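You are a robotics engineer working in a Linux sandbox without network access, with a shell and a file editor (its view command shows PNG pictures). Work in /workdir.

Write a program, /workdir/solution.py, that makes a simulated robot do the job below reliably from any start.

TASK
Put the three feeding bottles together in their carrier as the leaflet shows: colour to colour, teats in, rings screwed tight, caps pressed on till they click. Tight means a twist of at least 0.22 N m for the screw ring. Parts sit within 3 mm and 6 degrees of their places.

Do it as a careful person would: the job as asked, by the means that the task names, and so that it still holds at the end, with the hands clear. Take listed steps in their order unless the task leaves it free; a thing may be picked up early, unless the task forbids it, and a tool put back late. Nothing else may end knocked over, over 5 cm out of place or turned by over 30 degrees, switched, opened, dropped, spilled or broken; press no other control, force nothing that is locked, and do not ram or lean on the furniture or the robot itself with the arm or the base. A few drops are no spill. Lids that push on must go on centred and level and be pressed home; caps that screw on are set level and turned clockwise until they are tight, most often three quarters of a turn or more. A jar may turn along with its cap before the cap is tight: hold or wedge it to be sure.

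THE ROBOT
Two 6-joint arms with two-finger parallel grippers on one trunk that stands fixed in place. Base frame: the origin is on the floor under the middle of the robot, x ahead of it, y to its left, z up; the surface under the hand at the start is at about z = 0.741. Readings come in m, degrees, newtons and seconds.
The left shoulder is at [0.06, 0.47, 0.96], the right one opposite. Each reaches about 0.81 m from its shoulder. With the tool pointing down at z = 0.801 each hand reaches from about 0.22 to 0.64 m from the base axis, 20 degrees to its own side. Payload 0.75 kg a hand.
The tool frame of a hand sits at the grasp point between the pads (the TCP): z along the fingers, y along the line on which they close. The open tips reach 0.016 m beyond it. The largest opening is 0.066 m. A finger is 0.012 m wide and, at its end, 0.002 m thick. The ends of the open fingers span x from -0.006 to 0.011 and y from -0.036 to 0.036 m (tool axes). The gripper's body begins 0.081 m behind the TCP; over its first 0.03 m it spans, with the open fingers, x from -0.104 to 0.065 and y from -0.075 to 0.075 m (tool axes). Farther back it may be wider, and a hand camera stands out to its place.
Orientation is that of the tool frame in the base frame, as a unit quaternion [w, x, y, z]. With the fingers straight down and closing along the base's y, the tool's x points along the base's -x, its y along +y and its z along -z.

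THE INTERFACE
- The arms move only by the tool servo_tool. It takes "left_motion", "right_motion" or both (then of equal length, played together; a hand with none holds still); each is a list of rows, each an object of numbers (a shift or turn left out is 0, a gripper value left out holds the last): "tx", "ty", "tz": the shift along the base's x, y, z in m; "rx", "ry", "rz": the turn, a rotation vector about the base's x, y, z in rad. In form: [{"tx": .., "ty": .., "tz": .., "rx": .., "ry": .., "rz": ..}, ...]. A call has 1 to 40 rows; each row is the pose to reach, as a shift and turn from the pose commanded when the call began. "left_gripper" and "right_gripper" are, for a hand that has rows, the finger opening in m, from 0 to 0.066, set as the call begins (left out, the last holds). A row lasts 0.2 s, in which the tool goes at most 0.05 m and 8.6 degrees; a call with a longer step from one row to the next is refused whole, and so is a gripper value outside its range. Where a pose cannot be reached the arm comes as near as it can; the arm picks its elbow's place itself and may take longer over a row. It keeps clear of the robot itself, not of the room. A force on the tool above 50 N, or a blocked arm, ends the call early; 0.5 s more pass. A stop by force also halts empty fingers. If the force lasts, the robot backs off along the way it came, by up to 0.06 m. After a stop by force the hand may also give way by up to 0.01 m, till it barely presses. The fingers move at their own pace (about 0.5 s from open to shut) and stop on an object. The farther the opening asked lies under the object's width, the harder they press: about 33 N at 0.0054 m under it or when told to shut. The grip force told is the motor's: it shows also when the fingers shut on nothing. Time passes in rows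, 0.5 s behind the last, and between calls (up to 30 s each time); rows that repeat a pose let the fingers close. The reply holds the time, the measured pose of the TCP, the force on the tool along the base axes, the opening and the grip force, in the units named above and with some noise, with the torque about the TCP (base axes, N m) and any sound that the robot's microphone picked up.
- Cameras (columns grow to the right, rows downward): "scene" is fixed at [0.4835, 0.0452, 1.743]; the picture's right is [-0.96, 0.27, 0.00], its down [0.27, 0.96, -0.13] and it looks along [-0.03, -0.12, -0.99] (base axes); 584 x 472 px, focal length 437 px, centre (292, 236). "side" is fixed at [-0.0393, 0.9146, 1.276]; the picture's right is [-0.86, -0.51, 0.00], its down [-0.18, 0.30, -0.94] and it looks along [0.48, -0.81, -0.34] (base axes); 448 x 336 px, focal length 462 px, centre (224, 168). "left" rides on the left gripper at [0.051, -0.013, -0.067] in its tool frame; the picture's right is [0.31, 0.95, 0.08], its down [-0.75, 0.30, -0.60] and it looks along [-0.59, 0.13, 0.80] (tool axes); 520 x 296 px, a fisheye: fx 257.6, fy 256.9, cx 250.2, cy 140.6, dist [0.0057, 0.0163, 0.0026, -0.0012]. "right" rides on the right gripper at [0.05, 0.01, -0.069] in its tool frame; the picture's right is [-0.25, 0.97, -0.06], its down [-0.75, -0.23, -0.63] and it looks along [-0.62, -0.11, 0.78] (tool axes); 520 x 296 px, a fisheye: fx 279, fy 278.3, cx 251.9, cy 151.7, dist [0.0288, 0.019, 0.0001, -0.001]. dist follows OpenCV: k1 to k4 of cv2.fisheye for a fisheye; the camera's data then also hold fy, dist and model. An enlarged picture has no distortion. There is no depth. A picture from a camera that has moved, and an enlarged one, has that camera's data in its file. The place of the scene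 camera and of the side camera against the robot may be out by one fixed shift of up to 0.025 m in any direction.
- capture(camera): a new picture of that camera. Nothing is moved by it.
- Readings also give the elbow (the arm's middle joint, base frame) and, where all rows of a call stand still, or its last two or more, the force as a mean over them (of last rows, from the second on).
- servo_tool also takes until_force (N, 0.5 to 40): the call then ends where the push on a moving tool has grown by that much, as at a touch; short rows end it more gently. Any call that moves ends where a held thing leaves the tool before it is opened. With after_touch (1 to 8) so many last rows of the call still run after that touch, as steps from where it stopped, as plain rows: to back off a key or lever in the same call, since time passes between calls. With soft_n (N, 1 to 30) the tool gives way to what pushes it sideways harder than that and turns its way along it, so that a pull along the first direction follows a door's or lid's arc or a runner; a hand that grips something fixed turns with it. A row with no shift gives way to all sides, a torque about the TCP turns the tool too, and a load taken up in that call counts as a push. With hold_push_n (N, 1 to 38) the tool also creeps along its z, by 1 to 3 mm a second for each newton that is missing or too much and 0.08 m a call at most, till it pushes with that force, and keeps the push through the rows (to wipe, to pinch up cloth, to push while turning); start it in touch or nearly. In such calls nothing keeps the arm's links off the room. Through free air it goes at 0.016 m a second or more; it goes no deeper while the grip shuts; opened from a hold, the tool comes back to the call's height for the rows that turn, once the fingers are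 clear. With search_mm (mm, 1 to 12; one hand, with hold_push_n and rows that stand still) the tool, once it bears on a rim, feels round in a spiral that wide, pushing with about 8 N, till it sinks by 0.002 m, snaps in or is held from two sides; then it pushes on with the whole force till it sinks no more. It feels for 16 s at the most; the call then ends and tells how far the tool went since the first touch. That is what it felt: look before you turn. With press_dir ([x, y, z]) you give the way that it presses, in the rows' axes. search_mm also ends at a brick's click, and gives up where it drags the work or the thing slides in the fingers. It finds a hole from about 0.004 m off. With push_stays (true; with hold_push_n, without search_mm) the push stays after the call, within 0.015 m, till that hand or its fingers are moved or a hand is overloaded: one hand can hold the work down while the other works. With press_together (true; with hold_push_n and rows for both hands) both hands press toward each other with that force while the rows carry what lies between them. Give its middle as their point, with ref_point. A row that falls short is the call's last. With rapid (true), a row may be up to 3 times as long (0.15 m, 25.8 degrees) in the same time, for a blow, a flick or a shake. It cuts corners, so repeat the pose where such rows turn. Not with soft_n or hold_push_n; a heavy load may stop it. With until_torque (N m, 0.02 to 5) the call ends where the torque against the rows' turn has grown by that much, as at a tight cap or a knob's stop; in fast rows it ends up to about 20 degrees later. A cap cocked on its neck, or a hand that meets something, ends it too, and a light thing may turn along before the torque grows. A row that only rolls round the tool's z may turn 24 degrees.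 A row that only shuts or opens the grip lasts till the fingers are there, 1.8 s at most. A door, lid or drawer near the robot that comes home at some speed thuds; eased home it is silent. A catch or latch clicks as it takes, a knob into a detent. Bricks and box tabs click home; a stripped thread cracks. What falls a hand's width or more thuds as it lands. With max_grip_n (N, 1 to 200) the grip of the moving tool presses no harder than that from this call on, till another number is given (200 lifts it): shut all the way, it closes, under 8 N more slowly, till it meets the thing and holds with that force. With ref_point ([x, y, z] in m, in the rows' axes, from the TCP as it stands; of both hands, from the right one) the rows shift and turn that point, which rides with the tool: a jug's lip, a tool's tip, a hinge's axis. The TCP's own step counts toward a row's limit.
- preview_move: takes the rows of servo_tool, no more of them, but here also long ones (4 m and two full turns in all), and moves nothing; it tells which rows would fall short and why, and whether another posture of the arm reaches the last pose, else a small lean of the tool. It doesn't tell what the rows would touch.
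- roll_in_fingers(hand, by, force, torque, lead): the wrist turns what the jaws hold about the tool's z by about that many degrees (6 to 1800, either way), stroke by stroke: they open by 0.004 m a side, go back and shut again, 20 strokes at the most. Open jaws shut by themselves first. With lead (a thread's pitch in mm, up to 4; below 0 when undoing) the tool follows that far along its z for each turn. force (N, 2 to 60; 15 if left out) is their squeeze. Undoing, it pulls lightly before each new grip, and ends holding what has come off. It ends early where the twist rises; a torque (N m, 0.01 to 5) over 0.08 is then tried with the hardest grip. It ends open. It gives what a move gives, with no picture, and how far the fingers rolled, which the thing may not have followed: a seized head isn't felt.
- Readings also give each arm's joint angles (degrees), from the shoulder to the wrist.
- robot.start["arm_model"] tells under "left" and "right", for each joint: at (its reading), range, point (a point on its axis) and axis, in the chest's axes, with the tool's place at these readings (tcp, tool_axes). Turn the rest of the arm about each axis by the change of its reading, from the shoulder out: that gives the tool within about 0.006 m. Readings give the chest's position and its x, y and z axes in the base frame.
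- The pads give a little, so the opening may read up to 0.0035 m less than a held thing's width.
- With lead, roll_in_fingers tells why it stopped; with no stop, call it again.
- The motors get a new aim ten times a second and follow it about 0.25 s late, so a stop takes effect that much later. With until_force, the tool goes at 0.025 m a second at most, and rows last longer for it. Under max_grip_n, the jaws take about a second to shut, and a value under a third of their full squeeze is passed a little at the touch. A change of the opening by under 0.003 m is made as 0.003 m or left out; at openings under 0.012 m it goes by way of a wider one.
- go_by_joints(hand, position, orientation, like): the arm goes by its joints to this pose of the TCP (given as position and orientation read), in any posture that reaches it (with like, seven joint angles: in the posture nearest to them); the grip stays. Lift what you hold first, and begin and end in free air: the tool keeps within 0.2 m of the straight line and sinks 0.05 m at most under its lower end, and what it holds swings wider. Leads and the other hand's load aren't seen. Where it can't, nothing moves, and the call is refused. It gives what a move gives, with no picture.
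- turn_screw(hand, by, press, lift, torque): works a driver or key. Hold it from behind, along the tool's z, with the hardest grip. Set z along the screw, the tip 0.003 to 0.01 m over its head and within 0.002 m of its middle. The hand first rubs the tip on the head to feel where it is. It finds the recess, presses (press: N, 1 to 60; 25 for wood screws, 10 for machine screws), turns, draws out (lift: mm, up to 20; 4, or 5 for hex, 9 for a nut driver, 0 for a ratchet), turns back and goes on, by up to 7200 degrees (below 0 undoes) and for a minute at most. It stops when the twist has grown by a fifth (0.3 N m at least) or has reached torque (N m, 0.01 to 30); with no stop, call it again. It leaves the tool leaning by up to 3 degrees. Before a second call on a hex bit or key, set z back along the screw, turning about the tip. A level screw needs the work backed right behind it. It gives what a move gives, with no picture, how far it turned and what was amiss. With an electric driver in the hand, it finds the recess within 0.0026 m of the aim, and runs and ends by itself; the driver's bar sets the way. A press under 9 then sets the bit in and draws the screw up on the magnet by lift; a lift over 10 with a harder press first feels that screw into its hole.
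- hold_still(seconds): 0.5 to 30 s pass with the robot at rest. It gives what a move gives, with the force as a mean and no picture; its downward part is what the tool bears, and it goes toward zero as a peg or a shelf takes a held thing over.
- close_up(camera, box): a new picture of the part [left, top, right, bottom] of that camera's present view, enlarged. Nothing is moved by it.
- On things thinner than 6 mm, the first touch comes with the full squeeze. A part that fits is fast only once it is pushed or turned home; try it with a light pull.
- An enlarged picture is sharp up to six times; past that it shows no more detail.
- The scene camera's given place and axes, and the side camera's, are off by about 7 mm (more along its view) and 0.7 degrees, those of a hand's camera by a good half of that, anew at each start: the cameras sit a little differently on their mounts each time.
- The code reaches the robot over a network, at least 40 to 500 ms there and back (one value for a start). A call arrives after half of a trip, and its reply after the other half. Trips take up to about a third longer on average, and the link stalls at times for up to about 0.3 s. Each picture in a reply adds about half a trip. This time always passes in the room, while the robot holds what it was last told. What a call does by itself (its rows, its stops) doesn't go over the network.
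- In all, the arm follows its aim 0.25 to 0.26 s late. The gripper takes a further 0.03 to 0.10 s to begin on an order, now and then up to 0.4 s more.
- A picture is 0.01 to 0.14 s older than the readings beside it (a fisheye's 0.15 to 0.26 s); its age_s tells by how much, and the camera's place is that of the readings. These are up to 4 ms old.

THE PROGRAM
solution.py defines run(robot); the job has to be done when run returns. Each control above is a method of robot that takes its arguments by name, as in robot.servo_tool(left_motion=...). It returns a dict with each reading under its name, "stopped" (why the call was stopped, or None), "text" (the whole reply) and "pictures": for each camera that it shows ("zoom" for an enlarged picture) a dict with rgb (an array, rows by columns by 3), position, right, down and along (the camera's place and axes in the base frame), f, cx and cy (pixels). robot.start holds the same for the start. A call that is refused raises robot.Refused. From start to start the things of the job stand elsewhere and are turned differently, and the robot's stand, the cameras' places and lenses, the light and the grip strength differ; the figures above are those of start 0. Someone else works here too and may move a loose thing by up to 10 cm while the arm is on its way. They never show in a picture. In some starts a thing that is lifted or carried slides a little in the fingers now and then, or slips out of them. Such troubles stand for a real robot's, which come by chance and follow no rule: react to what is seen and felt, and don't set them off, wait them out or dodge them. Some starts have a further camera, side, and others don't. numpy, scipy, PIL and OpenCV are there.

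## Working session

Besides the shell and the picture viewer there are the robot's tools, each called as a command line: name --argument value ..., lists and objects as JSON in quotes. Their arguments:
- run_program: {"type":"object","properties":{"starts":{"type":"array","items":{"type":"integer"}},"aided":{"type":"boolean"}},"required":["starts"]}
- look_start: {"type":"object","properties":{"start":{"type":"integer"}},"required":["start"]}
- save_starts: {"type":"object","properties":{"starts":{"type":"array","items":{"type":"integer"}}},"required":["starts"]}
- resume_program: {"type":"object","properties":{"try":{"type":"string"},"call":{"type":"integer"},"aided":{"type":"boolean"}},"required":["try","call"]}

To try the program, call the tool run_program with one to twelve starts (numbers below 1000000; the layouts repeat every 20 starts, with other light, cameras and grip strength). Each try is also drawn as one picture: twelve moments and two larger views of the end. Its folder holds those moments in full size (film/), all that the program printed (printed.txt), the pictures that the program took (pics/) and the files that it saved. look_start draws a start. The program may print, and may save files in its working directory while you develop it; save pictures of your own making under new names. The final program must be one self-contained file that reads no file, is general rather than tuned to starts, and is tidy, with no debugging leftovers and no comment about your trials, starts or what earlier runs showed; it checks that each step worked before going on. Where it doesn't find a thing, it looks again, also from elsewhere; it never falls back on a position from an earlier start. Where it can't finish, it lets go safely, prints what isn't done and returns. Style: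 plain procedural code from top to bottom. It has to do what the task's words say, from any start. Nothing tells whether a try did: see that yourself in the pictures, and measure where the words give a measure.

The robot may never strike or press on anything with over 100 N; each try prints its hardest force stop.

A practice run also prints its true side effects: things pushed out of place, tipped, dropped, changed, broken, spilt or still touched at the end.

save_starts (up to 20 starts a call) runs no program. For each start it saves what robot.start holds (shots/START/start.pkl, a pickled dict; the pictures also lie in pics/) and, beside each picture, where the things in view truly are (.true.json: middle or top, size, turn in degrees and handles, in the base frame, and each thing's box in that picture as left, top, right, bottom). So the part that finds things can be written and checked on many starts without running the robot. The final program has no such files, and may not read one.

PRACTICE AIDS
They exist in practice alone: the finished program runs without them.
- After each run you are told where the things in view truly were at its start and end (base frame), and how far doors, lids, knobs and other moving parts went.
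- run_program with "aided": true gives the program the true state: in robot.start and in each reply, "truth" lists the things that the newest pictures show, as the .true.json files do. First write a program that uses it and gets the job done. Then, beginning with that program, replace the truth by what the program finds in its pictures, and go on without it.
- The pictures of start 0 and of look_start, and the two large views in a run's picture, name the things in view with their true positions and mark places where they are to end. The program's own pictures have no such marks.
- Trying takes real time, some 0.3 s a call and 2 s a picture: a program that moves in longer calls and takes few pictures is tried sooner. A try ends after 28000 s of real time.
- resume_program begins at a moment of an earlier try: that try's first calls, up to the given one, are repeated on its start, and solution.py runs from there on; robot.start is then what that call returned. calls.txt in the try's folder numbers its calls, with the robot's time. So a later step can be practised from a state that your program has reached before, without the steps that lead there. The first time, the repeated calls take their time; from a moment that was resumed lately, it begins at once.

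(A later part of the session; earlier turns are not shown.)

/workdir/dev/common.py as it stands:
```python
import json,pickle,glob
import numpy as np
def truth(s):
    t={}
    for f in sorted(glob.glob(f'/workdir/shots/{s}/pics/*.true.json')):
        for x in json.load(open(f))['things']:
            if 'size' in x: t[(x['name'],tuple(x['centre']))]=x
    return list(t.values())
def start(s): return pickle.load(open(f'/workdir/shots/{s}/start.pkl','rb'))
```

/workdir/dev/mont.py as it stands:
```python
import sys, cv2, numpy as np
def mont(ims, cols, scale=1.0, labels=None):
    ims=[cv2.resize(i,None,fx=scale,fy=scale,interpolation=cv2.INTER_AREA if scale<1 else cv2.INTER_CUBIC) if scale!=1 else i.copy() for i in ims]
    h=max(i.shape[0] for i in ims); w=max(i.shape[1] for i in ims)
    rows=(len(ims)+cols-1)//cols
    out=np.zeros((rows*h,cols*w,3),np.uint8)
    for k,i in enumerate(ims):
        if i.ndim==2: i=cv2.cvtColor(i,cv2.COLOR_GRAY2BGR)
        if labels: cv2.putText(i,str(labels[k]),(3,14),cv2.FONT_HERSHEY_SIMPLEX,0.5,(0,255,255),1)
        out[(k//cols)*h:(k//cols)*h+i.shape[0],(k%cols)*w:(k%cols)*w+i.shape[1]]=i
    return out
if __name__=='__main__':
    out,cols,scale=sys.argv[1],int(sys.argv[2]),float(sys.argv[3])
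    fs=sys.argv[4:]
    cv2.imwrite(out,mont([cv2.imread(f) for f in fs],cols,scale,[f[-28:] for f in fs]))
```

```bash
cd /workdir; cat > dev/xlib.py <<'E'
import numpy as np, pickle, time, cv2
from scipy.spatial.transform import Rotation as Rot
np.set_printoptions(precision=4,suppress=True,linewidth=200)
DOWN=np.diag([-1.,1,-1])
LOG=[]; S={}
def init(robot):
    S['robot']=robot; S['r']=robot.start; S['truth']=robot.start.get('truth'); LOG.append(('start',{},robot.start))
def call(name,**kw):
    r=getattr(S['robot'],name)(**kw)
    if 'left_position' in r: S['r']=r
    if r.get('truth'): S['truth']=r['truth']
    LOG.append((name,kw,r))
    if r.get('stopped'): print('   stopped:',r['stopped'])
    extra=[l for l in r['text'].split('\n') if not any(l.startswith(p) for p in('t:','left_','right_','chest','taken','left joints','right joints')) and 'times; it' not in l]
    if extra: print('   >>',extra)
    return r
def save(): pickle.dump(LOG,open('log.pkl','wb'))
def pos(h): return np.array(S['r'][h+'_position'])
def ori(h):
    w,x,y,z=S['r'][h+'_orientation']; return Rot.from_quat([x,y,z,w]).as_matrix()
def force(h): return np.array(S['r'].get(h+'_mean force',S['r'][h+'_wrist_force']))
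def pose(yaw=0,tilt=0,roll=0):
    return Rot.from_euler('ZYX',[yaw,-tilt,roll],degrees=True).as_matrix()@DOWN
def row(d,w=(0,0,0)): return dict(zip(('tx','ty','tz','rx','ry','rz'),map(float,list(d)+list(w))))
def rel(h,d,w=(0,0,0),step=0.03,grip=None,hold=0,**kw):
    d=np.array(d,float); w=np.array(w,float)
    n=int(max(1,np.ceil(np.linalg.norm(d)/step),np.ceil(np.degrees(np.linalg.norm(w))/8)))
    rows=[row(d*k/n,w*k/n) for k in range(1,n+1)]+[row(d,w)]*hold
    kw[h+'_motion']=rows
    if grip is not None: kw[h+'_gripper']=grip
    return call('servo_tool',**kw)
def move(h,p,R=None,**kw):
    w=Rot.from_matrix(R@ori(h).T).as_rotvec() if R is not None else np.zeros(3)
    return rel(h,np.array(p)-pos(h),w,**kw)
def show(h,tag=''):
    r=S['r']; print(len(LOG)-1,tag,'t',r['t'],pos(h),np.degrees(Rot.from_matrix(ori(h)@DOWN.T).as_rotvec()).round(1),'F',force(h),'T',r[h+'_torque'],'gap',r[h+'_finger_gap'],r[h+'_grip_force'])
def things(name): return [x for x in S['truth'] if x['name']==name]
def near(name,p): return min(things(name),key=lambda x:np.linalg.norm(np.array(x['centre'][:len(p)])-p))
def tell(name,p):
    x=near(name,p); print('      TRUE',name,x['centre'],'yaw',x['yaw'],'tilt',x['tilt'],x['foot_top_z']); return x
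def run(robot):
    init(robot)
    try: main(robot)
    finally: save()
E
cat > dev/e1.py <<'E'
def main(robot):
    h='right'
    move('left',[0.3,0.45,1.0],pose())
    move(h,[0.40,-0.15,0.90],pose()); show(h)
    for g in (0.066,0.05,0.03,0.015,0.0):
        rel(h,[0,0,0],grip=g); show(h,'gap'); call('capture',camera=h)
        if g in(0.05,0.015,0.0): call('close_up',camera=h,box=[110,0,406,296])
    call('close_up',camera='side',box=[230,110,330,190])
    rel(h,[0,0,0],grip=0.066)
    for ax in range(3):
        e=np.eye(3)[ax]
        for sg in [1]*5+[-1]*8+[1]*3:
            rel(h,e*0.002*sg,hold=2); show(h,f'step {ax} {sg}')
            if sg==-1 and ax!=0: call('capture',camera=h)
    P=[([0.43,-0.12,0.92],0,0),([0.43,-0.12,0.86],0,0),([0.40,-0.16,0.98],0,0),([0.45,-0.13,0.92],45,0),([0.48,-0.16,0.92],90,0),([0.43,-0.08,0.92],-45,0),([0.46,-0.08,0.92],-80,0),
       ([0.43,-0.13,0.90],40,25),([0.45,-0.12,0.88],40,40),([0.42,-0.10,0.88],0,25),([0.47,-0.09,0.88],40,20),([0.38,-0.2,0.92],40,20),
       ([0.42,-0.32,0.92],0,0),([0.42,-0.32,0.84],0,0),([0.47,-0.30,0.82],0,0),([0.54,-0.36,0.84],0,0),([0.47,-0.36,0.84],60,0),([0.42,-0.34,0.84],20,30),([0.34,-0.32,0.86],0,0)]
    for p,y,t in P:
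        move(h,p,pose(y,t),hold=2); show(h,f'{p} {y} {t}'); call('capture',camera=h)
    move(h,[0.3,-0.5,1.0],pose())
    h='left'
    move(h,[0.36,0.0,0.95],pose(-30,10))
    for g in (0.05,0.03,0.015,0.0,0.066):
        rel(h,[0,0,0],grip=g); show(h,'gap'); call('capture',camera=h)
    P=[([0.38,-0.02,0.92],-40,20),([0.42,-0.05,0.90],-50,35),([0.40,-0.04,0.88],-30,30),([0.35,0.0,0.95],0,10),([0.36,0.02,0.95],-80,10),
       ([0.45,0.16,0.95],0,0),([0.45,0.16,0.89],0,0),([0.48,0.2,0.89],-40,0),([0.5,0.22,0.92],-80,0),([0.46,0.14,0.92],40,0),([0.46,0.2,0.90],-30,25),([0.42,0.22,0.88],0,0),([0.56,0.2,0.89],-30,25)]
    for p,y,t in P:
        move(h,p,pose(y,t),hold=2); show(h,f'{p} {y} {t}'); call('capture',camera=h)
    move(h,[0.3,0.5,1.0],pose())
    call('capture',camera='scene')
    for box in ([210,180,320,290],[220,310,350,420],[180,95,290,185]): call('close_up',camera='scene',box=box)
E
cat dev/xlib.py dev/e1.py > solution.py
```

```text
(no output)
```

run_program --starts '[0]' --aided true

```text
start 0: the program ran to its end; ended at 212 s after 162 calls; force stops 0; side effects: none; picture: runs/003_start0/film.png
truly, at the start (base frame, m): bottle carrier middle [0.491, -0.104, 0.758], turned 100.0 degrees; feeding bottle middle [0.442, 0.231, 0.791], turned -113.0 degrees; bottle teat middle [0.444, 0.133, 0.765], turned -44.0 degrees; feeding bottle middle [0.611, 0.227, 0.791], turned 16.0 degrees; bottle teat middle [0.539, 0.132, 0.765], turned -121.0 degrees; feeding bottle middle [0.531, 0.218, 0.791], turned -9.0 degrees; bottle teat middle [0.61, 0.152, 0.765], turned 26.0 degrees; screw ring middle [0.416, -0.263, 0.755], turned 132.0 degrees; teat cap middle [0.459, -0.381, 0.763], turned 7.0 degrees; screw ring middle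 [0.577, -0.342, 0.755], turned -103.0 degrees; teat cap middle [0.565, -0.402, 0.763], turned 146.0 degrees; screw ring middle [0.485, -0.295, 0.755], turned 117.0 degrees; teat cap middle [0.391, -0.347, 0.763], turned 66.0 degrees; ring drying tray middle [0.488, -0.348, 0.747], turned -107.0 degrees; bottle drying tray middle [0.524, 0.169, 0.747], turned -87.0 degrees; leaflet middle [0.794, -0.117, 0.874], turned -92.0 degrees
truly, at the end (base frame, m): bottle carrier middle [0.491, -0.104, 0.758], turned 100.0 degrees; feeding bottle middle [0.442, 0.231, 0.791], turned -113.0 degrees; bottle teat middle [0.444, 0.133, 0.765], turned -44.0 degrees; feeding bottle middle [0.611, 0.227, 0.791], turned 16.0 degrees; bottle teat middle [0.539, 0.132, 0.765], turned -121.0 degrees; feeding bottle middle [0.531, 0.218, 0.791], turned -9.0 degrees; bottle teat middle [0.61, 0.152, 0.765], turned 26.0 degrees; screw ring middle [0.416, -0.263, 0.755], turned 132.0 degrees; teat cap middle [0.459, -0.381, 0.763], turned 7.0 degrees; screw ring middle [0.577, -0.342, 0.755], turned -103.0 degrees; teat cap middle [0.565, -0.402, 0.763], turned 146.0 degrees; screw ring middle [0.485, -0.295, 0.755], turned 117.0 degrees; teat cap middle [0.391, -0.347, 0.763], turned 66.0 degrees; ring drying tray middle [0.488, -0.348, 0.747], turned -107.0 degrees
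4, -0.32, 0.86] 0 0 t 150.7 [ 0.3374 -0.3209  0.8622] [-0.5 -0.5  0.1] F [-2.8  -1.42 -1.61] T [0.02, -0.1, 0.08] gap 0.066 0.1
122 gap t 158.9 [0.3572 0.0031 0.9447] [ -2.3  -9.5 -29.8] F [-3.3   5.22 -0.42] T [0.1, 0.01, 0.0] gap 0.0502 0.1
124 gap t 160.7 [0.3573 0.0029 0.9448] [ -2.3  -9.6 -29.8] F [-2.14  3.59 -0.12] T [0.11, 0.06, -0.03] gap 0.03 0.0
126 gap t 162.4 [0.3575 0.0026 0.9448] [ -2.3  -9.7 -29.8] F [-2.06  3.05  0.17] T [0.15, 0.05, 0.0] gap 0.0149 0.0
128 gap t 164.0 [0.3577 0.0024 0.9448] [ -2.4  -9.7 -29.8] F [-1.87  2.87  0.37] T [0.17, 0.05, -0.02] gap 0.0 25.5
130 gap t 165.9 [0.357  0.0024 0.9448] [ -2.6  -9.5 -29.8] F [-3.98  6.67 -1.16] T [-0.11, -0.14, 0.02] gap 0.066 0.0
132 [0.38, -0.02, 0.92] -40 20 t 168.0 [ 0.3827 -0.0208  0.9236] [ -7.5 -19.3 -39.8] F [ 0.95 -1.54  2.09] T [0.13, 0.07, 0.03] gap 0.066 0.1
134 [0.42, -0.05, 0.9] -50 35 t 170.3 [ 0.4198 -0.0485  0.8979] [-15.  -32.8 -48.3] F [ 0.34 -1.06  2.34] T [0.18, 0.04, 0.01] gap 0.066 0.1
136 [0.4, -0.04, 0.88] -30 30 t 172.7 [ 0.3986 -0.0386  0.8766] [ -7.2 -29.3 -30. ] F [-4.36  8.5   0.17] T [-0.16, 0.01, -0.01] gap 0.066 0.0
138 [0.35, 0.0, 0.95] 0 10 t 175.5 [ 0.3498 -0.      0.9347] [  2.  -10.1   0.1] F [ 0.34  0.01 -3.2 ] T [-0.1, -0.12, -0.03] gap 0.066 0.0
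140 [0.36, 0.02, 0.95] -80 10 t 179.4 [0.3606 0.0179 0.9588] [ -8.8  -5.3 -79. ] F [-2.9   3.35 -2.78] T [-0.07, -0.13, 0.04] gap 0.066 0.0
142 [0.45, 0.16, 0.95] 0 0 t 183.2 [0.449  0.1591 0.9518] [ 1.4 -0.7 -0.7] F [-0.18  0.22 -1.11] T [0.01, 0.11, -0.02] gap 0.066 0.1
144 [0.45, 0.16, 0.89] 0 0 t 185.5 [0.452  0.1596 0.9027] [-0.5 -0.8  0.2] F [ 0.67 -0.95  2.57] T [0.13, 0.08, -0.04] gap 0.066 0.0
146 [0.48, 0.2, 0.89] -40 0 t 188.4 [0.478  0.2006 0.886 ] [ -0.5   0.6 -39.8] F [-3.78  2.34  0.46] T [-0.11, -0.09, 0.04] gap 0.066 0.1
148 [0.5, 0.22, 0.92] -80 0 t 191.4 [0.4987 0.2206 0.9163] [ -0.7   0.5 -80. ] F [-6.19  3.41 -1.63] T [-0.04, -0.11, 0.04] gap 0.066 0.1
150 [0.46, 0.14, 0.92] 40 0 t 196.4 [0.4619 0.1421 0.9218] [ 2.2  0.2 39.8] F [-7.89  6.41 -1.27] T [-0.06, -0.17, 0.02] gap 0.066 0.2
152 [0.46, 0.2, 0.9] -30 25 t 200.2 [0.4598 0.1971 0.8932] [ -7.  -22.7 -29.8] F [ 6.48 -4.52 -1.59] T [0.15, 0.08, 0.0] gap 0.066 0.1
154 [0.42, 0.22, 0.88] 0 0 t 202.9 [0.4183 0.2212 0.8884] [ 0.3 -1.1 -0.2] F [-5.4   3.65 -0.34] T [-0.05, -0.12, -0.03] gap 0.066 0.1
156 [0.56, 0.2, 0.89] -30 25 t 205.7 [0.5595 0.2012 0.8883] [ -7.  -23.5 -29.2] F [-6.34  3.52  0.26] T [0.11, 0.08, -0.01] gap 0.066 0.1
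```

save_starts --starts '[20,21,22,36,56,40,1016,1006]'

```text
shots/20: start.pkl, pics/000_scene.true.json, pics/000_right.true.json, pics/000_left.true.json, pics/000_side.true.json
shots/21: start.pkl, pics/000_scene.true.json, pics/000_right.true.json, pics/000_left.true.json, pics/000_side.true.json
shots/22: start.pkl, pics/000_scene.true.json, pics/000_right.true.json, pics/000_left.true.json, pics/000_side.true.json
shots/36: start.pkl, pics/000_scene.true.json, pics/000_right.true.json, pics/000_left.true.json, pics/000_side.true.json
start 56: the simulator could not run this start; take another
shots/40: start.pkl, pics/000_scene.true.json, pics/000_right.true.json, pics/000_left.true.json, pics/000_side.true.json
shots/1016: start.pkl, pics/000_scene.true.json, pics/000_right.true.json, pics/000_left.true.json, pics/000_side.true.json
shots/1006: start.pkl, pics/000_scene.true.json, pics/000_right.true.json, pics/000_left.true.json, pics/000_side.true.json
```

```bash
cd /workdir; head -75 runs/003_start0/printed.txt | cut -c1-130 | sed 's/gap 0.066.*//' ; python3 dev/mont.py v/a.png 4 0.8 shots/{20,40,21,22,36,1016,1006}/pics/000_scene.png; python3 - <<'E'
import sys; sys.path.insert(0,'dev')
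from common import *
for s in (0,20,40,1,21,2,22,16,36,1016,6,1006):
    t=truth(s); d=start(s)
    print(s,d['left_position'],d['right_position'],[(x['name'][:8],x['centre'],x['size'][0],x['yaw']) for x in t if 'tray' in x['name'] or 'carrier' in x['name']])
E
```

```text
2  t 5.4 [ 0.3968 -0.1527  0.8994] [-0.3  0.2  0. ] F [-4.5 -2.9 -0.5] T [-0.06, 0.15, 0.0] 
3 gap t 6.5 [ 0.3976 -0.1521  0.8992] [-0.1  0.   0. ] F [-2.57 -2.46  0.25] T [-0.02, 0.06, -0.01] 
5 gap t 8.2 [ 0.3984 -0.1522  0.8992] [-0.2 -0.3  0. ] F [-2.18 -2.01  0.53] T [-0.02, 0.14, -0.01] gap 0.0502 0.1
8 gap t 10.4 [ 0.3984 -0.1522  0.8992] [-0.2 -0.3  0. ] F [-2.99 -2.7   0.17] T [0.01, -0.04, 0.0] gap 0.03 0.1
10 gap t 12.3 [ 0.3984 -0.1522  0.8992] [-0.2 -0.3  0. ] F [-3.53 -3.26  0.07] T [0.01, -0.08, 0.01] gap 0.0149 0.1
13 gap t 14.8 [ 0.3984 -0.1522  0.8992] [-0.2 -0.3  0. ] F [-3.43 -3.45 -0.2 ] T [-0.02, -0.09, 0.0] gap 0.0 25.7
18 step 0 1 t 19.1 [ 0.3988 -0.1521  0.8991] [-0.2 -0.3  0. ] F [-5.79 -4.93 -0.47] T [0.06, -0.15, -0.02] 
19 step 0 1 t 20.6 [ 0.402  -0.1518  0.8991] [-0.2 -0.3  0. ] F [-5.57 -5.04 -0.59] T [0.07, -0.12, 0.03] 
20 step 0 1 t 22.0 [ 0.4036 -0.152   0.8987] [-0.2 -0.3  0. ] F [-5.68 -5.01 -0.84] T [0.07, -0.12, 0.0] 
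21 step 0 1 t 23.4 [ 0.406  -0.1518  0.8999] [-0.2 -0.3  0. ] F [-5.76 -4.8  -0.88] T [0.07, -0.15, -0.01] 
22 step 0 1 t 24.9 [ 0.4078 -0.1519  0.8998] [-0.2 -0.3  0. ] F [-5.93 -5.05 -0.85] T [0.07, -0.11, 0.02] 
23 step 0 -1 t 26.3 [ 0.4076 -0.1521  0.8998] [-0.2 -0.2  0. ] F [-2.02 -2.03 -0.37] T [-0.06, -0.02, 0.03] 
24 step 0 -1 t 27.7 [ 0.4078 -0.1519  0.8998] [-0.1 -0.3  0. ] F [1.34 1.5  0.87] T [-0.16, 0.09, 0.05] 
25 step 0 -1 t 29.2 [ 0.406  -0.1516  0.8981] [-0.2 -0.2  0.1] F [3.   2.98 0.94] T [-0.05, -0.01, -0.02] 
26 step 0 -1 t 30.6 [ 0.404  -0.1515  0.8965] [-0.3  0.   0. ] F [4.71 4.05 0.55] T [-0.11, 0.02, 0.03] 
27 step 0 -1 t 32.0 [ 0.4008 -0.152   0.8934] [-0.7  0.3  0.1] F [ 6.14  5.58 -0.25] T [-0.14, 0.07, 0.01] 
28 step 0 -1 t 33.4 [ 0.3988 -0.1523  0.8923] [-0.8  0.3  0.1] F [ 6.57  5.89 -0.62] T [-0.13, 0.09, 0.03] 
29 step 0 -1 t 34.9 [ 0.3975 -0.1524  0.8917] [-0.8  0.3  0.1] F [ 6.7   6.14 -0.93] T [-0.11, 0.07, 0.01] 
30 step 0 -1 t 36.4 [ 0.3952 -0.1518  0.8924] [-0.8  0.3  0.1] F [ 6.49  5.86 -0.68] T [-0.12, 0.07, 0.05] 
31 step 0 1 t 37.8 [ 0.3952 -0.1518  0.8924] [-0.8  0.3  0.1] F [ 3.06  2.82 -1.39] T [-0.01, -0.02, 0.03] 
32 step 0 1 t 39.3 [ 0.3952 -0.1518  0.8925] [-0.8  0.3  0.1] F [-1.7  -1.47 -2.49] T [0.06, -0.11, 0.05] 
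33 step 0 1 t 40.8 [ 0.397  -0.1523  0.8942] [-0.7  0.3  0. ] F [-2.96 -2.66 -1.97] T [0.02, -0.12, -0.01] 
34 step 1 1 t 42.2 [ 0.3985 -0.1512  0.8963] [-0.5  0.1  0. ] F [-3.7  -3.65 -1.45] T [0.05, -0.12, -0.01] 
35 step 1 1 t 43.7 [ 0.3997 -0.1496  0.8983] [-0.3 -0.2  0.1] F [-4.87 -4.83 -1.08] T [0.08, -0.13, 0.04] 
36 step 1 1 t 45.2 [ 0.4002 -0.1477  0.9002] [-0.2 -0.3  0.1] F [-5.33 -5.02 -0.69] T [-0.01, -0.1, 0.04] 
37 step 1 1 t 46.6 [ 0.3997 -0.1447  0.8994] [-0.2 -0.3  0.1] F [-5.61 -5.69 -0.92] T [0.06, -0.14, 0.03] 
38 step 1 1 t 48.1 [ 0.3988 -0.1434  0.9   ] [-0.2 -0.3  0.1] F [-5.01 -5.87 -0.67] T [0.07, -0.12, 0.0] 
39 step 1 -1 t 49.5 [ 0.3988 -0.1434  0.9001] [-0.2 -0.3  0.1] F [-2.06 -1.85  0.59] T [-0.1, 0.05, 0.03] 
41 step 1 -1 t 51.5 [ 0.3991 -0.1437  0.9001] [-0.2 -0.3  0.1] F [-1.31 -0.66  0.91] T [-0.08, 0.02, 0.0] 
43 step 1 -1 t 53.3 [ 0.4002 -0.1447  0.8995] [-0.1 -0.3  0.1] F [2.9  3.11 1.28] T [-0.12, 0.03, 0.02] 
45 step 1 -1 t 55.2 [ 0.4006 -0.147   0.8983] [-0.3 -0.2  0. ] F [3.94 3.64 1.  ] T [-0.14, 0.07, 0.0] 
47 step 1 -1 t 57.3 [ 0.3999 -0.1494  0.8952] [-0.5  0.1  0. ] F [4.98 4.65 0.47] T [-0.12, 0.09, -0.02] 
49 step 1 -1 t 59.3 [ 0.3987 -0.1523  0.8922] [-0.8  0.3  0. ] F [ 6.08  5.82 -0.6 ] T [-0.12, 0.09, 0.02] 
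51 step 1 -1 t 61.3 [ 0.399  -0.1533  0.8916] [-0.8  0.3  0. ] F [ 6.72  6.19 -1.08] T [-0.15, 0.08, 0.01] 
53 step 1 -1 t 63.2 [ 0.3989 -0.1557  0.8915] [-0.8  0.3  0. ] F [ 6.72  6.63 -0.99] T [-0.12, 0.03, 0.05] 
55 step 1 1 t 65.1 [ 0.3989 -0.1557  0.8915] [-0.8  0.3  0. ] F [ 2.45  2.73 -2.07] T [0.03, -0.08, 0.0] 
56 step 1 1 t 66.5 [ 0.3984 -0.1556  0.8915] [-0.9  0.5  0. ] F [-0.45 -0.21 -2.63] T [0.08, -0.1, 0.05] 
57 step 1 1 t 68.1 [ 0.3985 -0.1531  0.8937] [-0.7  0.3  0.1] F [-2.19 -2.12 -2.29] T [0.07, -0.11, 0.0] 
58 step 2 1 t 69.5 [ 0.3984 -0.1531  0.8942] [-0.8  0.3  0.1] F [-1.24 -1.24 -2.15] T [0.08, -0.13, 0.02] 
59 step 2 1 t 71.0 [ 0.3976 -0.1539  0.8941] [-1.   0.6  0.1] F [-1.11 -1.16 -2.96] T [0.1, -0.11, 0.03] 
60 step 2 1 t 72.5 [ 0.3979 -0.1537  0.8959] [-1.   0.6  0.1] F [-1.16 -1.01 -3.26] T [0.08, -0.1, 0.03] 
61 step 2 1 t 73.9 [ 0.3975 -0.1541  0.8963] [-1.3  0.8  0.1] F [ 0.22 -0.39 -3.98] T [0.04, -0.13, 0.03] 
62 step 2 1 t 75.4 [ 0.3973 -0.1541  0.8973] [-1.3  0.9  0.1] F [ 0.14  0.04 -3.86] T [0.07, -0.12, 0.01] 
63 step 2 -1 t 76.8 [ 0.3973 -0.1541  0.8973] [-1.3  0.9  0.1] F [ 1.15  0.97 -2.74] T [-0.11, 0.05, -0.01] 
65 step 2 -1 t 78.8 [ 0.3982 -0.1535  0.8975] [-1.   0.6  0.1] F [ 2.24  1.91 -1.75] T [-0.14, 0.09, 0.04] 
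67 step 2 -1 t 80.6 [ 0.3994 -0.1525  0.8975] [-0.8  0.3  0.1] F [ 2.77  3.13 -0.82] T [-0.09, 0.06, 0.01] 
69 step 2 -1 t 82.6 [ 0.4    -0.1518  0.8974] [-0.6  0.2  0.1] F [ 2.89  3.   -0.09] T [-0.12, 0.09, 0.02] 
71 step 2 -1 t 84.5 [ 0.4007 -0.1511  0.8975] [-0.5  0.   0.1] F [3.12 3.17 0.39] T [-0.13, 0.11, 0.01] 
73 step 2 -1 t 86.5 [ 0.4009 -0.1509  0.8966] [-0.3 -0.2  0.1] F [4.06 3.41 1.04] T [-0.13, 0.07, 0.05] 
75 step 2 -1 t 88.5 [ 0.4007 -0.151   0.8953] [-0.2 -0.2  0.1] F [3.53 3.2  1.  ] T [-0.14, 0.02, 0.01] 
77 step 2 -1 t 90.3 [ 0.4007 -0.1511  0.8937] [-0.1 -0.3  0.1] F [3.01 3.03 1.25] T [-0.14, 0.08, -0.02] 
79 step 2 1 t 92.2 [ 0.4007 -0.1511  0.8937] [-0.1 -0.3  0.1] F [ 2.21  1.87 -0.22] T [0.07, -0.1, 0.06] 
80 step 2 1 t 93.7 [ 0.3998 -0.152   0.8938] [-0.3 -0.1  0.1] F [ 1.63  1.04 -0.67] T [0.07, -0.1, 0.0] 
81 step 2 1 t 95.1 [ 0.3989 -0.1528  0.8936] [-0.6  0.2  0.1] F [-0.26 -0.34 -1.57] T [0.04, -0.13, 0.01] 
82 [0.43, -0.12, 0.92] 0 0 t 96.8 [ 0.4298 -0.1182  0.9255] [ 0.5 -0.5  0. ] F [-5.93 -5.93 -0.99] T [0.06, -0.15, 0.01] 
84 [0.43, -0.12, 0.86] 0 0 t 99.1 [ 0.4292 -0.119   0.8628] [-0.1 -0.2  0. ] F [-0.14  0.08  1.96] T [0.09, -0.11, 0.01] 
86 [0.4, -0.16, 0.98] 0 0 t 101.8 [ 0.4044 -0.1575  0.9707] [-0.6  0.3  0. ] F [6.58 6.3  0.63] T [0.09, -0.14, -0.04] 
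88 [0.45, -0.13, 0.92] 45 0 t 104.7 [ 0.4454 -0.1338  0.9265] [ 1.2  0.9 44.7] F [-6.65 -5.29 -1.19] T [-0.13, 0.06, 0.01] gap 0.0
90 [0.48, -0.16, 0.92] 90 0 t 107.7 [ 0.4795 -0.1593  0.9199] [ 1.4  0.3 90. ] F [-7.19 -5.27 -0.71] T [0.04, 0.03, -0.03] gap 0.0
92 [0.43, -0.08, 0.92] -45 0 t 112.8 [ 0.4338 -0.0826  0.9194] [ -2.6   0.5 -44.7] F [-7.52 -8.6  -1.88] T [0.08, -0.11, 0.0] gap 
94 [0.46, -0.08, 0.92] -80 0 t 115.5 [ 0.4568 -0.0766  0.9199] [ -0.2  -0.9 -79.9] F [-4.01 -3.79  0.01] T [-0.07, 0.12, -0.02] ga
96 [0.43, -0.13, 0.9] 40 25 t 120.6 [ 0.4318 -0.1301  0.8925] [  8.7 -21.3  39.3] F [ 5.72  5.75 -1.36] T [-0.13, 0.08, 0.01] gap 
98 [0.45, -0.12, 0.88] 40 40 t 122.8 [ 0.4497 -0.1201  0.8835] [ 14.  -38.3  38.7] F [ 4.2   3.96 -1.14] T [-0.04, 0.11, -0.05] ga
100 [0.42, -0.1, 0.88] 0 25 t 125.8 [ 0.4203 -0.1035  0.8852] [ -0.8 -26.2  -0.1] F [-3.62 -5.07  0.28] T [0.08, -0.05, 0.06] gap 
102 [0.47, -0.09, 0.88] 40 20 t 128.8 [ 0.4658 -0.0886  0.8787] [  7.6 -18.4  39.6] F [-5.69 -4.96 -0.06] T [-0.05, -0.04, 0.04] g
104 [0.38, -0.2, 0.92] 40 20 t 131.5 [ 0.3838 -0.1991  0.9189] [  6.9 -18.3  39.6] F [ 4.62  4.15 -0.49] T [-0.14, 0.11, 0.01] gap
106 [0.42, -0.32, 0.92] 0 0 t 134.4 [ 0.417  -0.3196  0.9241] [-0.5 -1.1  0.3] F [-5.35 -3.04 -0.75] T [0.05, -0.14, -0.01] gap 0.
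108 [0.42, -0.32, 0.84] 0 0 t 136.8 [ 0.4244 -0.3186  0.8436] [ 0.  -0.6 -0.3] F [1.22 0.58 2.19] T [-0.09, 0.12, 0.04] 
110 [0.47, -0.3, 0.82] 0 0 t 139.0 [ 0.464  -0.3018  0.8156] [-0.3  0.7  0.2] F [-5.58 -2.43  0.45] T [0.0, -0.14, 0.04] 
112 [0.54, -0.36, 0.84] 0 0 t 141.5 [ 0.5428 -0.3606  0.8386] [ 0.3  0.2 -0.6] F [-7.2  -1.9   0.35] T [-0.02, -0.12, 0.02] gap 0.
114 [0.47, -0.36, 0.84] 60 0 t 144.8 [ 0.4709 -0.3589  0.8355] [ 1.2  1.2 60.2] F [ 7.21  2.   -1.83] T [-0.05, 0.1, 0.07] gap 0.0
116 [0.42, -0.34, 0.84] 20 30 t 147.9 [ 0.4215 -0.341   0.8445] [  3.6 -29.9  19.3] F [ 5.15  1.97 -2.31] T [-0.07, 0.14, -0.06] g
118 [0.34, -0.32, 0.86] 0 0 t 150.7 [ 0.3374 -0.3209  0.8622] [-0.5 -0.5  0.1] F [-2.8  -1.42 -1.61] T [0.02, -0.1, 0.08] gap 0.06
122 gap t 158.9 [0.3572 0.0031 0.9447] [ -2.3  -9.5 -29.8] F [-3.3   5.22 -0.42] T [0.1, 0.01, 0.0] gap 0.0502 0.1
124 gap t 160.7 [0.3573 0.0029 0.9448] [ -2.3  -9.6 -29.8] F [-2.14  3.59 -0.12] T [0.11, 0.06, -0.03] gap 0.03 0.0
0 [0.2808, 0.0637, 1.0451] [0.4282, -0.2832, 0.9852] [('bottle c', [0.491, -0.104, 0.758], 0.229, 100.0), ('ring dry', [0.488, -0.348, 0.747], 0.206, -107.0), ('bottle d', [0.524, 0.169, 0.747], 0.206, -87.0)]
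20 [0.2779, 0.0759, 1.0807] [0.3006, -0.1855, 1.0892] [('bottle c', [0.491, -0.104, 0.758], 0.229, 100.0), ('ring dry', [0.488, -0.348, 0.747], 0.206, -107.0), ('bottle d', [0.524, 0.169, 0.747], 0.206, -87.0)]
40 [0.2765, 0.0819, 1.0752] [0.3515, -0.2249, 1.0677] [('bottle c', [0.491, -0.104, 0.758], 0.229, 100.0), ('ring dry', [0.488, -0.348, 0.747], 0.206, -107.0), ('bottle d', [0.524, 0.169, 0.747], 0.206, -86.0)]
1 [0.3438, 0.0767, 0.9707] [0.3384, -0.2449, 1.0669] [('bottle c', [0.569, -0.157, 0.766], 0.238, -97.0), ('bottle d', [0.547, 0.121, 0.754], 0.208, -95.0), ('ring dry', [0.464, -0.423, 0.754], 0.208, -115.0)]
21 [0.2854, 0.039, 1.0481] [0.4429, -0.3945, 1.0482] [('bottle c', [0.569, -0.157, 0.766], 0.238, -97.0), ('ring dry', [0.464, -0.423, 0.754], 0.208, -115.0), ('bottle d', [0.547, 0.121, 0.754], 0.208, -95.0)]
2 [0.3316, 0.2546, 1.0421] [0.346, -0.0633, 0.9672] [('bottle c', [0.548, 0.106, 0.763], 0.249, 143.0), ('ring dry', [0.559, -0.164, 0.75], 0.203, -76.0), ('bottle d', [0.487, 0.349, 0.75], 0.203, -75.0)]
22 [0.4258, 0.2723, 0.9886] [0.3639, -0.6689, 1.044] [('bottle c', [0.548, 0.106, 0.763], 0.249, 143.0), ('bottle d', [0.487, 0.349, 0.75], 0.203, -75.0)]
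16 [0.1878, 0.4702, 0.9135] [0.1882, -0.4697, 0.9138] [('bottle c', [0.415, -0.419, 0.757], 0.249, 130.0), ('ring dry', [0.253, -0.631, 0.744], 0.209, -135.0)]
36 [0.3249, 0.1373, 0.9982] [0.2731, -0.0931, 1.0737] [('bottle c', [0.536, 0.044, 0.757], 0.249, 175.0), ('bottle d', [0.514, 0.279, 0.744], 0.209, -79.0)]
1016 [0.1879, 0.4701, 0.9136] [0.1883, -0.47, 0.9138] [('bottle c', [0.415, -0.419, 0.757], 0.249, 130.0), ('ring dry', [0.253, -0.632, 0.744], 0.209, -135.0)]
6 [0.3322, 0.1178, 0.9935] [0.3662, -0.1994, 0.9975] [('bottle c', [0.573, 0.004, 0.753], 0.232, -5.0), ('ring dry', [0.544, -0.314, 0.741], 0.205, -75.0), ('bottle d', [0.562, 0.203, 0.741], 0.205, -95.0)]
1006 [0.334, 0.1134, 1.0495] [0.3783, -0.235, 1.0521] [('bottle c', [0.573, 0.004, 0.753], 0.232, -5.0), ('ring dry', [0.544, -0.314, 0.741], 0.205, -75.0), ('bottle d', [0.562, 0.203, 0.741], 0.205, -95.0)]
```

View /workdir/v/a.png

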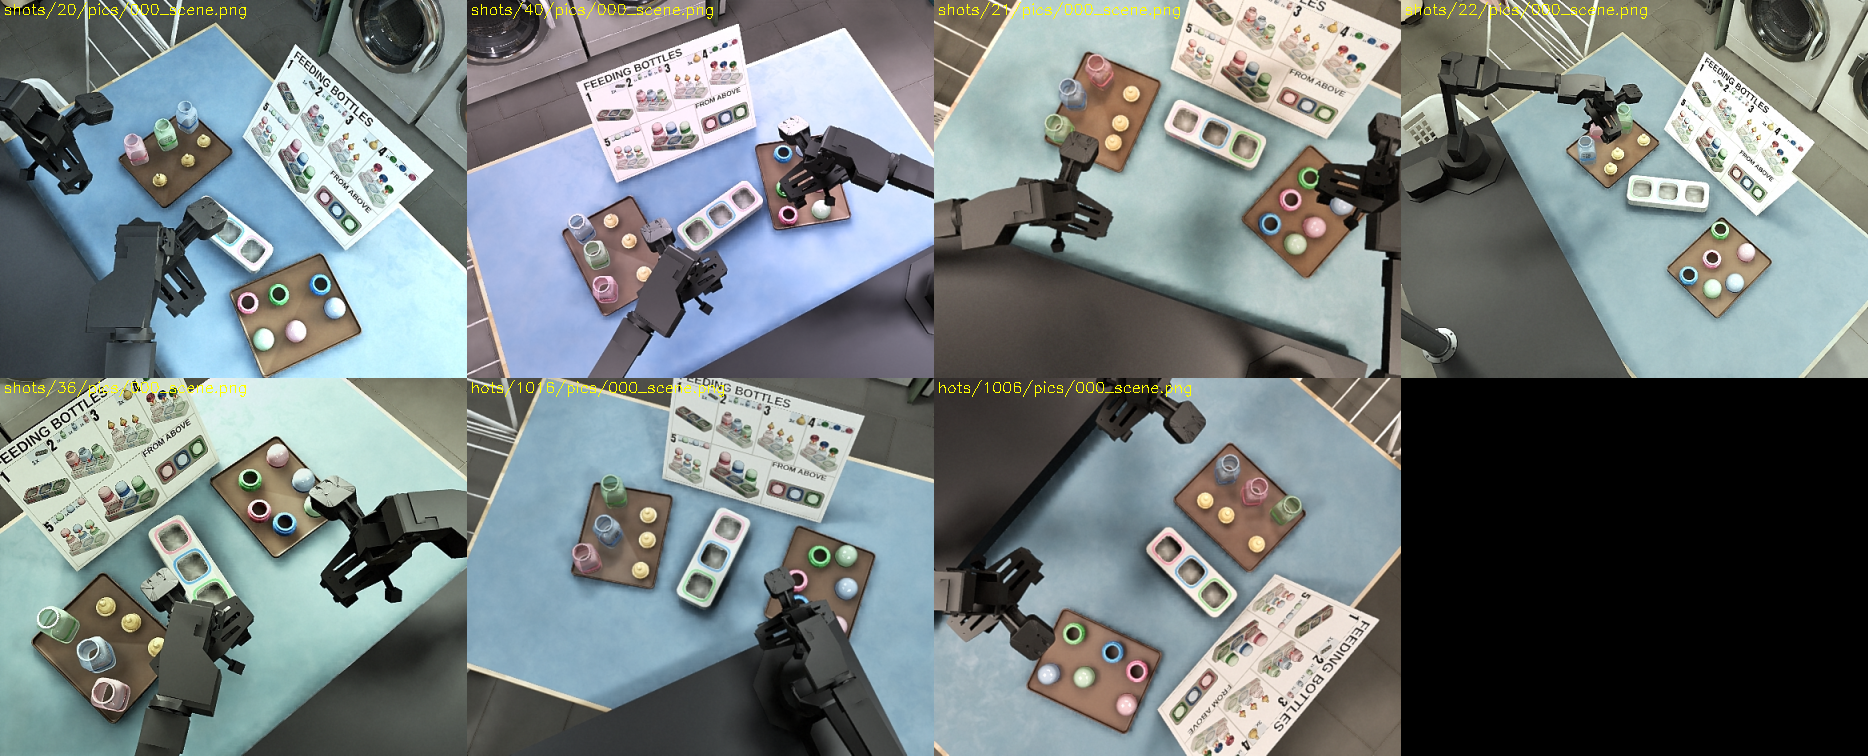

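```bash
cd /workdir; cat > dev/kin.py <<'E'
import numpy as np
from scipy.spatial.transform import Rotation as Rot
J6=[0,1,3,4,5,6]
def quat(q): return Rot.from_quat([q[1],q[2],q[3],q[0]]).as_matrix()
def model(st,h):
    m=st['arm_model'][h]; c=np.array(st['chest position'])
    ax=np.array(m['axis'])[J6]; ax/=np.linalg.norm(ax,axis=1)[:,None]
    return dict(q0=np.radians(m['at'])[J6],pt=np.array(m['point'])[J6]+c,ax=ax,p=np.array(m['tcp'])+c,R=Rot.from_matrix(np.array(m['tool_axes']).T).as_matrix())
def fk(m,q,full=False):
    R=np.eye(3); t=np.zeros(3); A=[];P=[]
    Rs=Rot.from_rotvec(m['ax']*(q-m['q0'])[:,None]).as_matrix()
    for i in range(6):
        A.append(R@m['ax'][i]); P.append(R@m['pt'][i]+t)
        t=R@(m['pt'][i]-Rs[i]@m['pt'][i])+t; R=R@Rs[i]
    p=R@m['p']+t; A=np.array(A);P=np.array(P)
    J=np.vstack([np.cross(A,p-P).T,A.T])
    if full: return p,R@m['R'],J,A,P
    return p,R@m['R'],J
def ik(m,p,R,q):
    q=q.copy()
    for _ in range(20):
        a,b,J=fk(m,q); e=np.r_[p-a,Rot.from_matrix(R@b.T).as_rotvec()]
        q+=np.linalg.solve(J.T@J+1e-8*np.eye(6),J.T@e)
        if abs(e).max()<1e-7: break
    return q
def qread(m,r,h): return ik(m,np.array(r[h+'_position']),quat(r[h+'_orientation']),np.radians(r[h+'_joint angles'])[J6])
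E
cat > dev/a1.py <<'E'
import sys,pickle; sys.path.insert(0,'dev')
from kin import *
np.set_printoptions(precision=2,suppress=True,linewidth=200)
L=pickle.load(open('runs/003_start0/log.pkl','rb'))
st=L[0][2]
for h in('right','left'):
    m=model(st,h)
    pc=np.array(st[h+'_position']); Rc=quat(st[h+'_orientation'])
    E=[];T=[]
    for i,(n,kw,r) in enumerate(L):
        if n!='servo_tool' or h+'_motion' not in kw: continue
        w=kw[h+'_motion'][-1]
        pc=pc+[w['tx'],w['ty'],w['tz']]; Rc=Rot.from_rotvec([w['rx'],w['ry'],w['rz']]).as_matrix()@Rc
        qj=np.radians(r[h+'_joint angles'])[J6]
        q=qread(m,r,h); qc=ik(m,pc,Rc,q)
        p,R,J=fk(m,q)
        tau=-J.T@np.r_[r.get(h+'_mean force',r[h+'_wrist_force']),r[h+'_torque']]
        E.append(qc-q);T.append(tau)
        if i>80 and h=='right' or i>140: print(i,(fk(m,qj)[0]-p)*1000,np.degrees(qc-q),tau)
    E=np.array(E);T=np.array(T)
    for j in range(6):
        a=np.polyfit(E[:,j],T[:,j],1); print(h,j,a,np.std(np.polyval(a,E[:,j])-T[:,j]),np.degrees([E[:,j].min(),E[:,j].max()]))
E
python3 dev/a1.py; R=runs/003_start0/pics; ls $R | grep png | tr '\n' ' '
```

```text
81 [ 0.17 -0.22 -0.04] [ 0.07 -0.32 -0.78  0.2   0.46  0.12] [ 0.02 -0.63 -0.44  0.07  0.04  0.01]
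82 [-0.09 -0.3   0.16] [-0.09  0.38 -0.83  0.16  0.45 -0.  ] [ 0.1  -0.64 -2.27  0.1  -1.53  0.01]
84 [-0.35 -0.3  -0.18] [-0.33  0.55 -0.61  0.43  0.15 -0.36] [-0.09  1.14  0.68 -0.01  0.13  0.01]
86 [-0.09  0.24  0.05] [-0.3  -1.25  0.52  0.6   0.19 -0.26] [-0.07  0.36  2.56 -0.02  1.98 -0.04]
88 [-0.19  0.22  0.24] [ 0.16  0.25 -0.62 -0.58 -0.09  0.04] [-0.21 -1.02 -2.59  0.01 -1.82  0.01]
90 [ 0.28  0.05 -0.03] [ 0.34 -0.32  0.36 -1.25 -1.2   0.31] [ 0.01 -0.73 -2.4  -0.04 -1.78 -0.03]
92 [-0.31 -0.01  0.3 ] [-0.01 -0.37  0.36  0.85 -0.84  0.05] [ 0.3  -1.34 -2.92  0.12 -2.13 -0.  ]
94 [0.33 0.24 0.68] [-0.56 -1.05  1.63  1.05 -1.92 -0.34] [-0.05 -0.35 -1.25 -0.07 -1.24 -0.02]
96 [0.26 0.03 0.01] [ 0.11 -1.07 -0.03 -0.61  0.28  0.45] [-0.2  -0.29  2.03 -0.    1.24  0.03]
98 [-0.38  0.07 -0.04] [ 0.16 -0.66  0.19 -2.95 -0.31  3.17] [-0.02 -0.26  1.43 -0.06  0.63 -0.06]
100 [-0.09  0.09 -0.38] [-0.    0.41 -0.93  0.8   0.25 -0.45] [ 0.44 -0.23 -1.77 -0.15 -1.06  0.02]
102 [-0.27 -0.07  0.01] [-0.01  0.78 -1.73 -0.61  0.9   0.48] [-0.2  -0.65 -2.3   0.03 -1.43  0.06]
104 [-0.25 -0.5  -0.3 ] [ 0.45 -0.39  0.12 -1.26 -0.62  1.37] [-0.1  -0.13  1.73  0.    0.96  0.02]
106 [-0.29 -0.29 -0.01] [-0.05  0.98 -1.13 -0.12  0.48  0.35] [ 0.29 -0.36 -2.02  0.12 -1.08 -0.01]
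108 [-0.34 -0.08 -0.12] [-0.1   0.91 -0.36  0.13  0.3  -0.17] [-0.07  0.88  0.9   0.05  0.13  0.04]
110 [ 0.09 -0.07  0.37] [-0.19  0.96 -1.65  0.18  0.78 -0.06] [ 0.   -0.55 -2.06  0.08 -1.09  0.04]
112 [ 0.23 -0.21  0.32] [ 0.24  0.47 -1.07 -0.28  0.57  0.02] [ 0.11 -0.62 -2.24  0.1  -1.37  0.02]
114 [-0.13 -0.36 -0.21] [ 0.46 -1.16  0.71 -1.09 -1.2   0.89] [-0.09  0.04  2.21  0.04  1.39  0.07]
116 [-0.   -0.24 -0.26] [ 0.45 -0.09  0.13 -3.46 -0.46  3.85] [ 0.01 -0.41  1.42 -0.02  0.55 -0.04]
118 [0.09 0.32 0.21] [ 0.05  0.66 -0.61  0.24 -0.26  0.05] [-0.1  -0.72 -1.5   0.05 -0.53  0.08]
120 [-0.02  0.06  0.04] [-0.17  0.25 -0.56 -0.26 -0.16 -0.19] [ 0.03 -0.67 -0.64  0.08  0.25  0.  ]
right 0 [ 5.96 -0.02] 0.13122728334688583 [-0.56  0.46]
right 1 [ 0.42 -0.32] 0.6291948954671116 [-1.25  0.98]
right 2 [114.28   0.73] 1.3069387307453226 [-1.73  1.63]
right 3 [0.81 0.03] 0.0640692510951119 [-3.46  1.05]
right 4 [-18.97  -0.03] 1.0605066656788025 [-1.92  0.9 ]
right 5 [-0.62  0.01] 0.025327003436739506 [-0.45  3.85]
142 [0.32 0.11 0.48] [ 0.07 -0.02 -1.18 -0.54  0.69  0.39] [ 0.01 -0.65 -0.49 -0.05 -0.15  0.02]
144 [ 0.29 -0.07  0.4 ] [ 0.13  0.78 -0.1  -0.42 -0.29  0.31] [-0.2   1.21  0.92 -0.    0.09  0.04]
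146 [ 0.17 -0.37  0.41] [ 0.36  0.36 -0.17 -1.19 -0.66  0.56] [-0.    0.03 -1.04 -0.06 -0.75 -0.04]
148 [-0.12 -0.03  0.31] [ 0.35 -0.44  0.49 -1.12 -1.74  0.44] [-0.01 -1.02 -2.22  0.   -1.29 -0.04]
150 [0.08 0.19 0.24] [ 0.03  0.9  -1.53  0.32  0.56  0.07] [ 0.01 -0.88 -2.65  0.03 -1.85 -0.02]
152 [-0.47  0.17 -0.11] [ 0.32 -0.69  0.06 -1.76 -0.54  1.78] [-0.04 -0.39  1.96  0.07  1.17  0.03]
154 [-0.39 -0.22  0.11] [ 0.09  0.99 -1.16 -0.49  0.33  0.61] [-0.07 -0.49 -2.12  0.01 -1.17  0.03]
156 [-0.23 -0.11 -0.01] [ 0.48  0.56 -0.65 -1.74 -0.89  1.52] [ 0.04 -0.49 -2.17  0.09 -1.42  0.03]
158 [ 0.15 -0.07  0.01] [ 1.22 -0.47  1.65 -1.39 -1.55  1.21] [ 0.    0.02  1.68 -0.15  1.2  -0.03]
left 0 [-5.32  0.06] 0.20895122409251618 [-0.15  1.22]
left 1 [24.85 -0.44] 0.766020348244585 [-1.22  0.99]
left 2 [53.2  -0.33] 1.2586509245002877 [-2.35  1.65]
left 3 [-0.76 -0.01] 0.07055801764884814 [-2.02  0.35]
left 4 [-20.85  -0.67] 0.9025125688271883 [-1.74  1.22]
left 5 [ 0.29 -0.  ] 0.03315200240759069 [-0.05  1.78]
000_left.png 000_right.png 000_scene.png 000_side.png 005_right.png 007_right.png 008_zoom.png 011_right.png 013_right.png 014_zoom.png 016_right.png 017_zoom.png 019_zoom.png 048_right.png 051_right.png 053_right.png 055_right.png 058_right.png 060_right.png 062_right.png 065_right.png 077_right.png 079_right.png 082_right.png 084_right.png 086_right.png 089_right.png 091_right.png 093_right.png 099_right.png 102_right.png 104_right.png 107_right.png 109_right.png 112_right.png 114_right.png 117_right.png 119_right.png 121_right.png 124_right.png 126_right.png 128_right.png 131_right.png 133_right.png 135_right.png 138_right.png 140_right.png 142_right.png 147_left.png 149_left.png 152_left.png 154_left.png 156_left.png 158_left.png 160_left.png 163_left.png 165_left.png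 167_left.png 170_left.png 172_left.png 174_left.png 176_left.png 179_left.png 181_left.png 183_left.png 185_left.png 188_scene.png 189_zoom.png 190_zoom.png 191_zoom.png 
```

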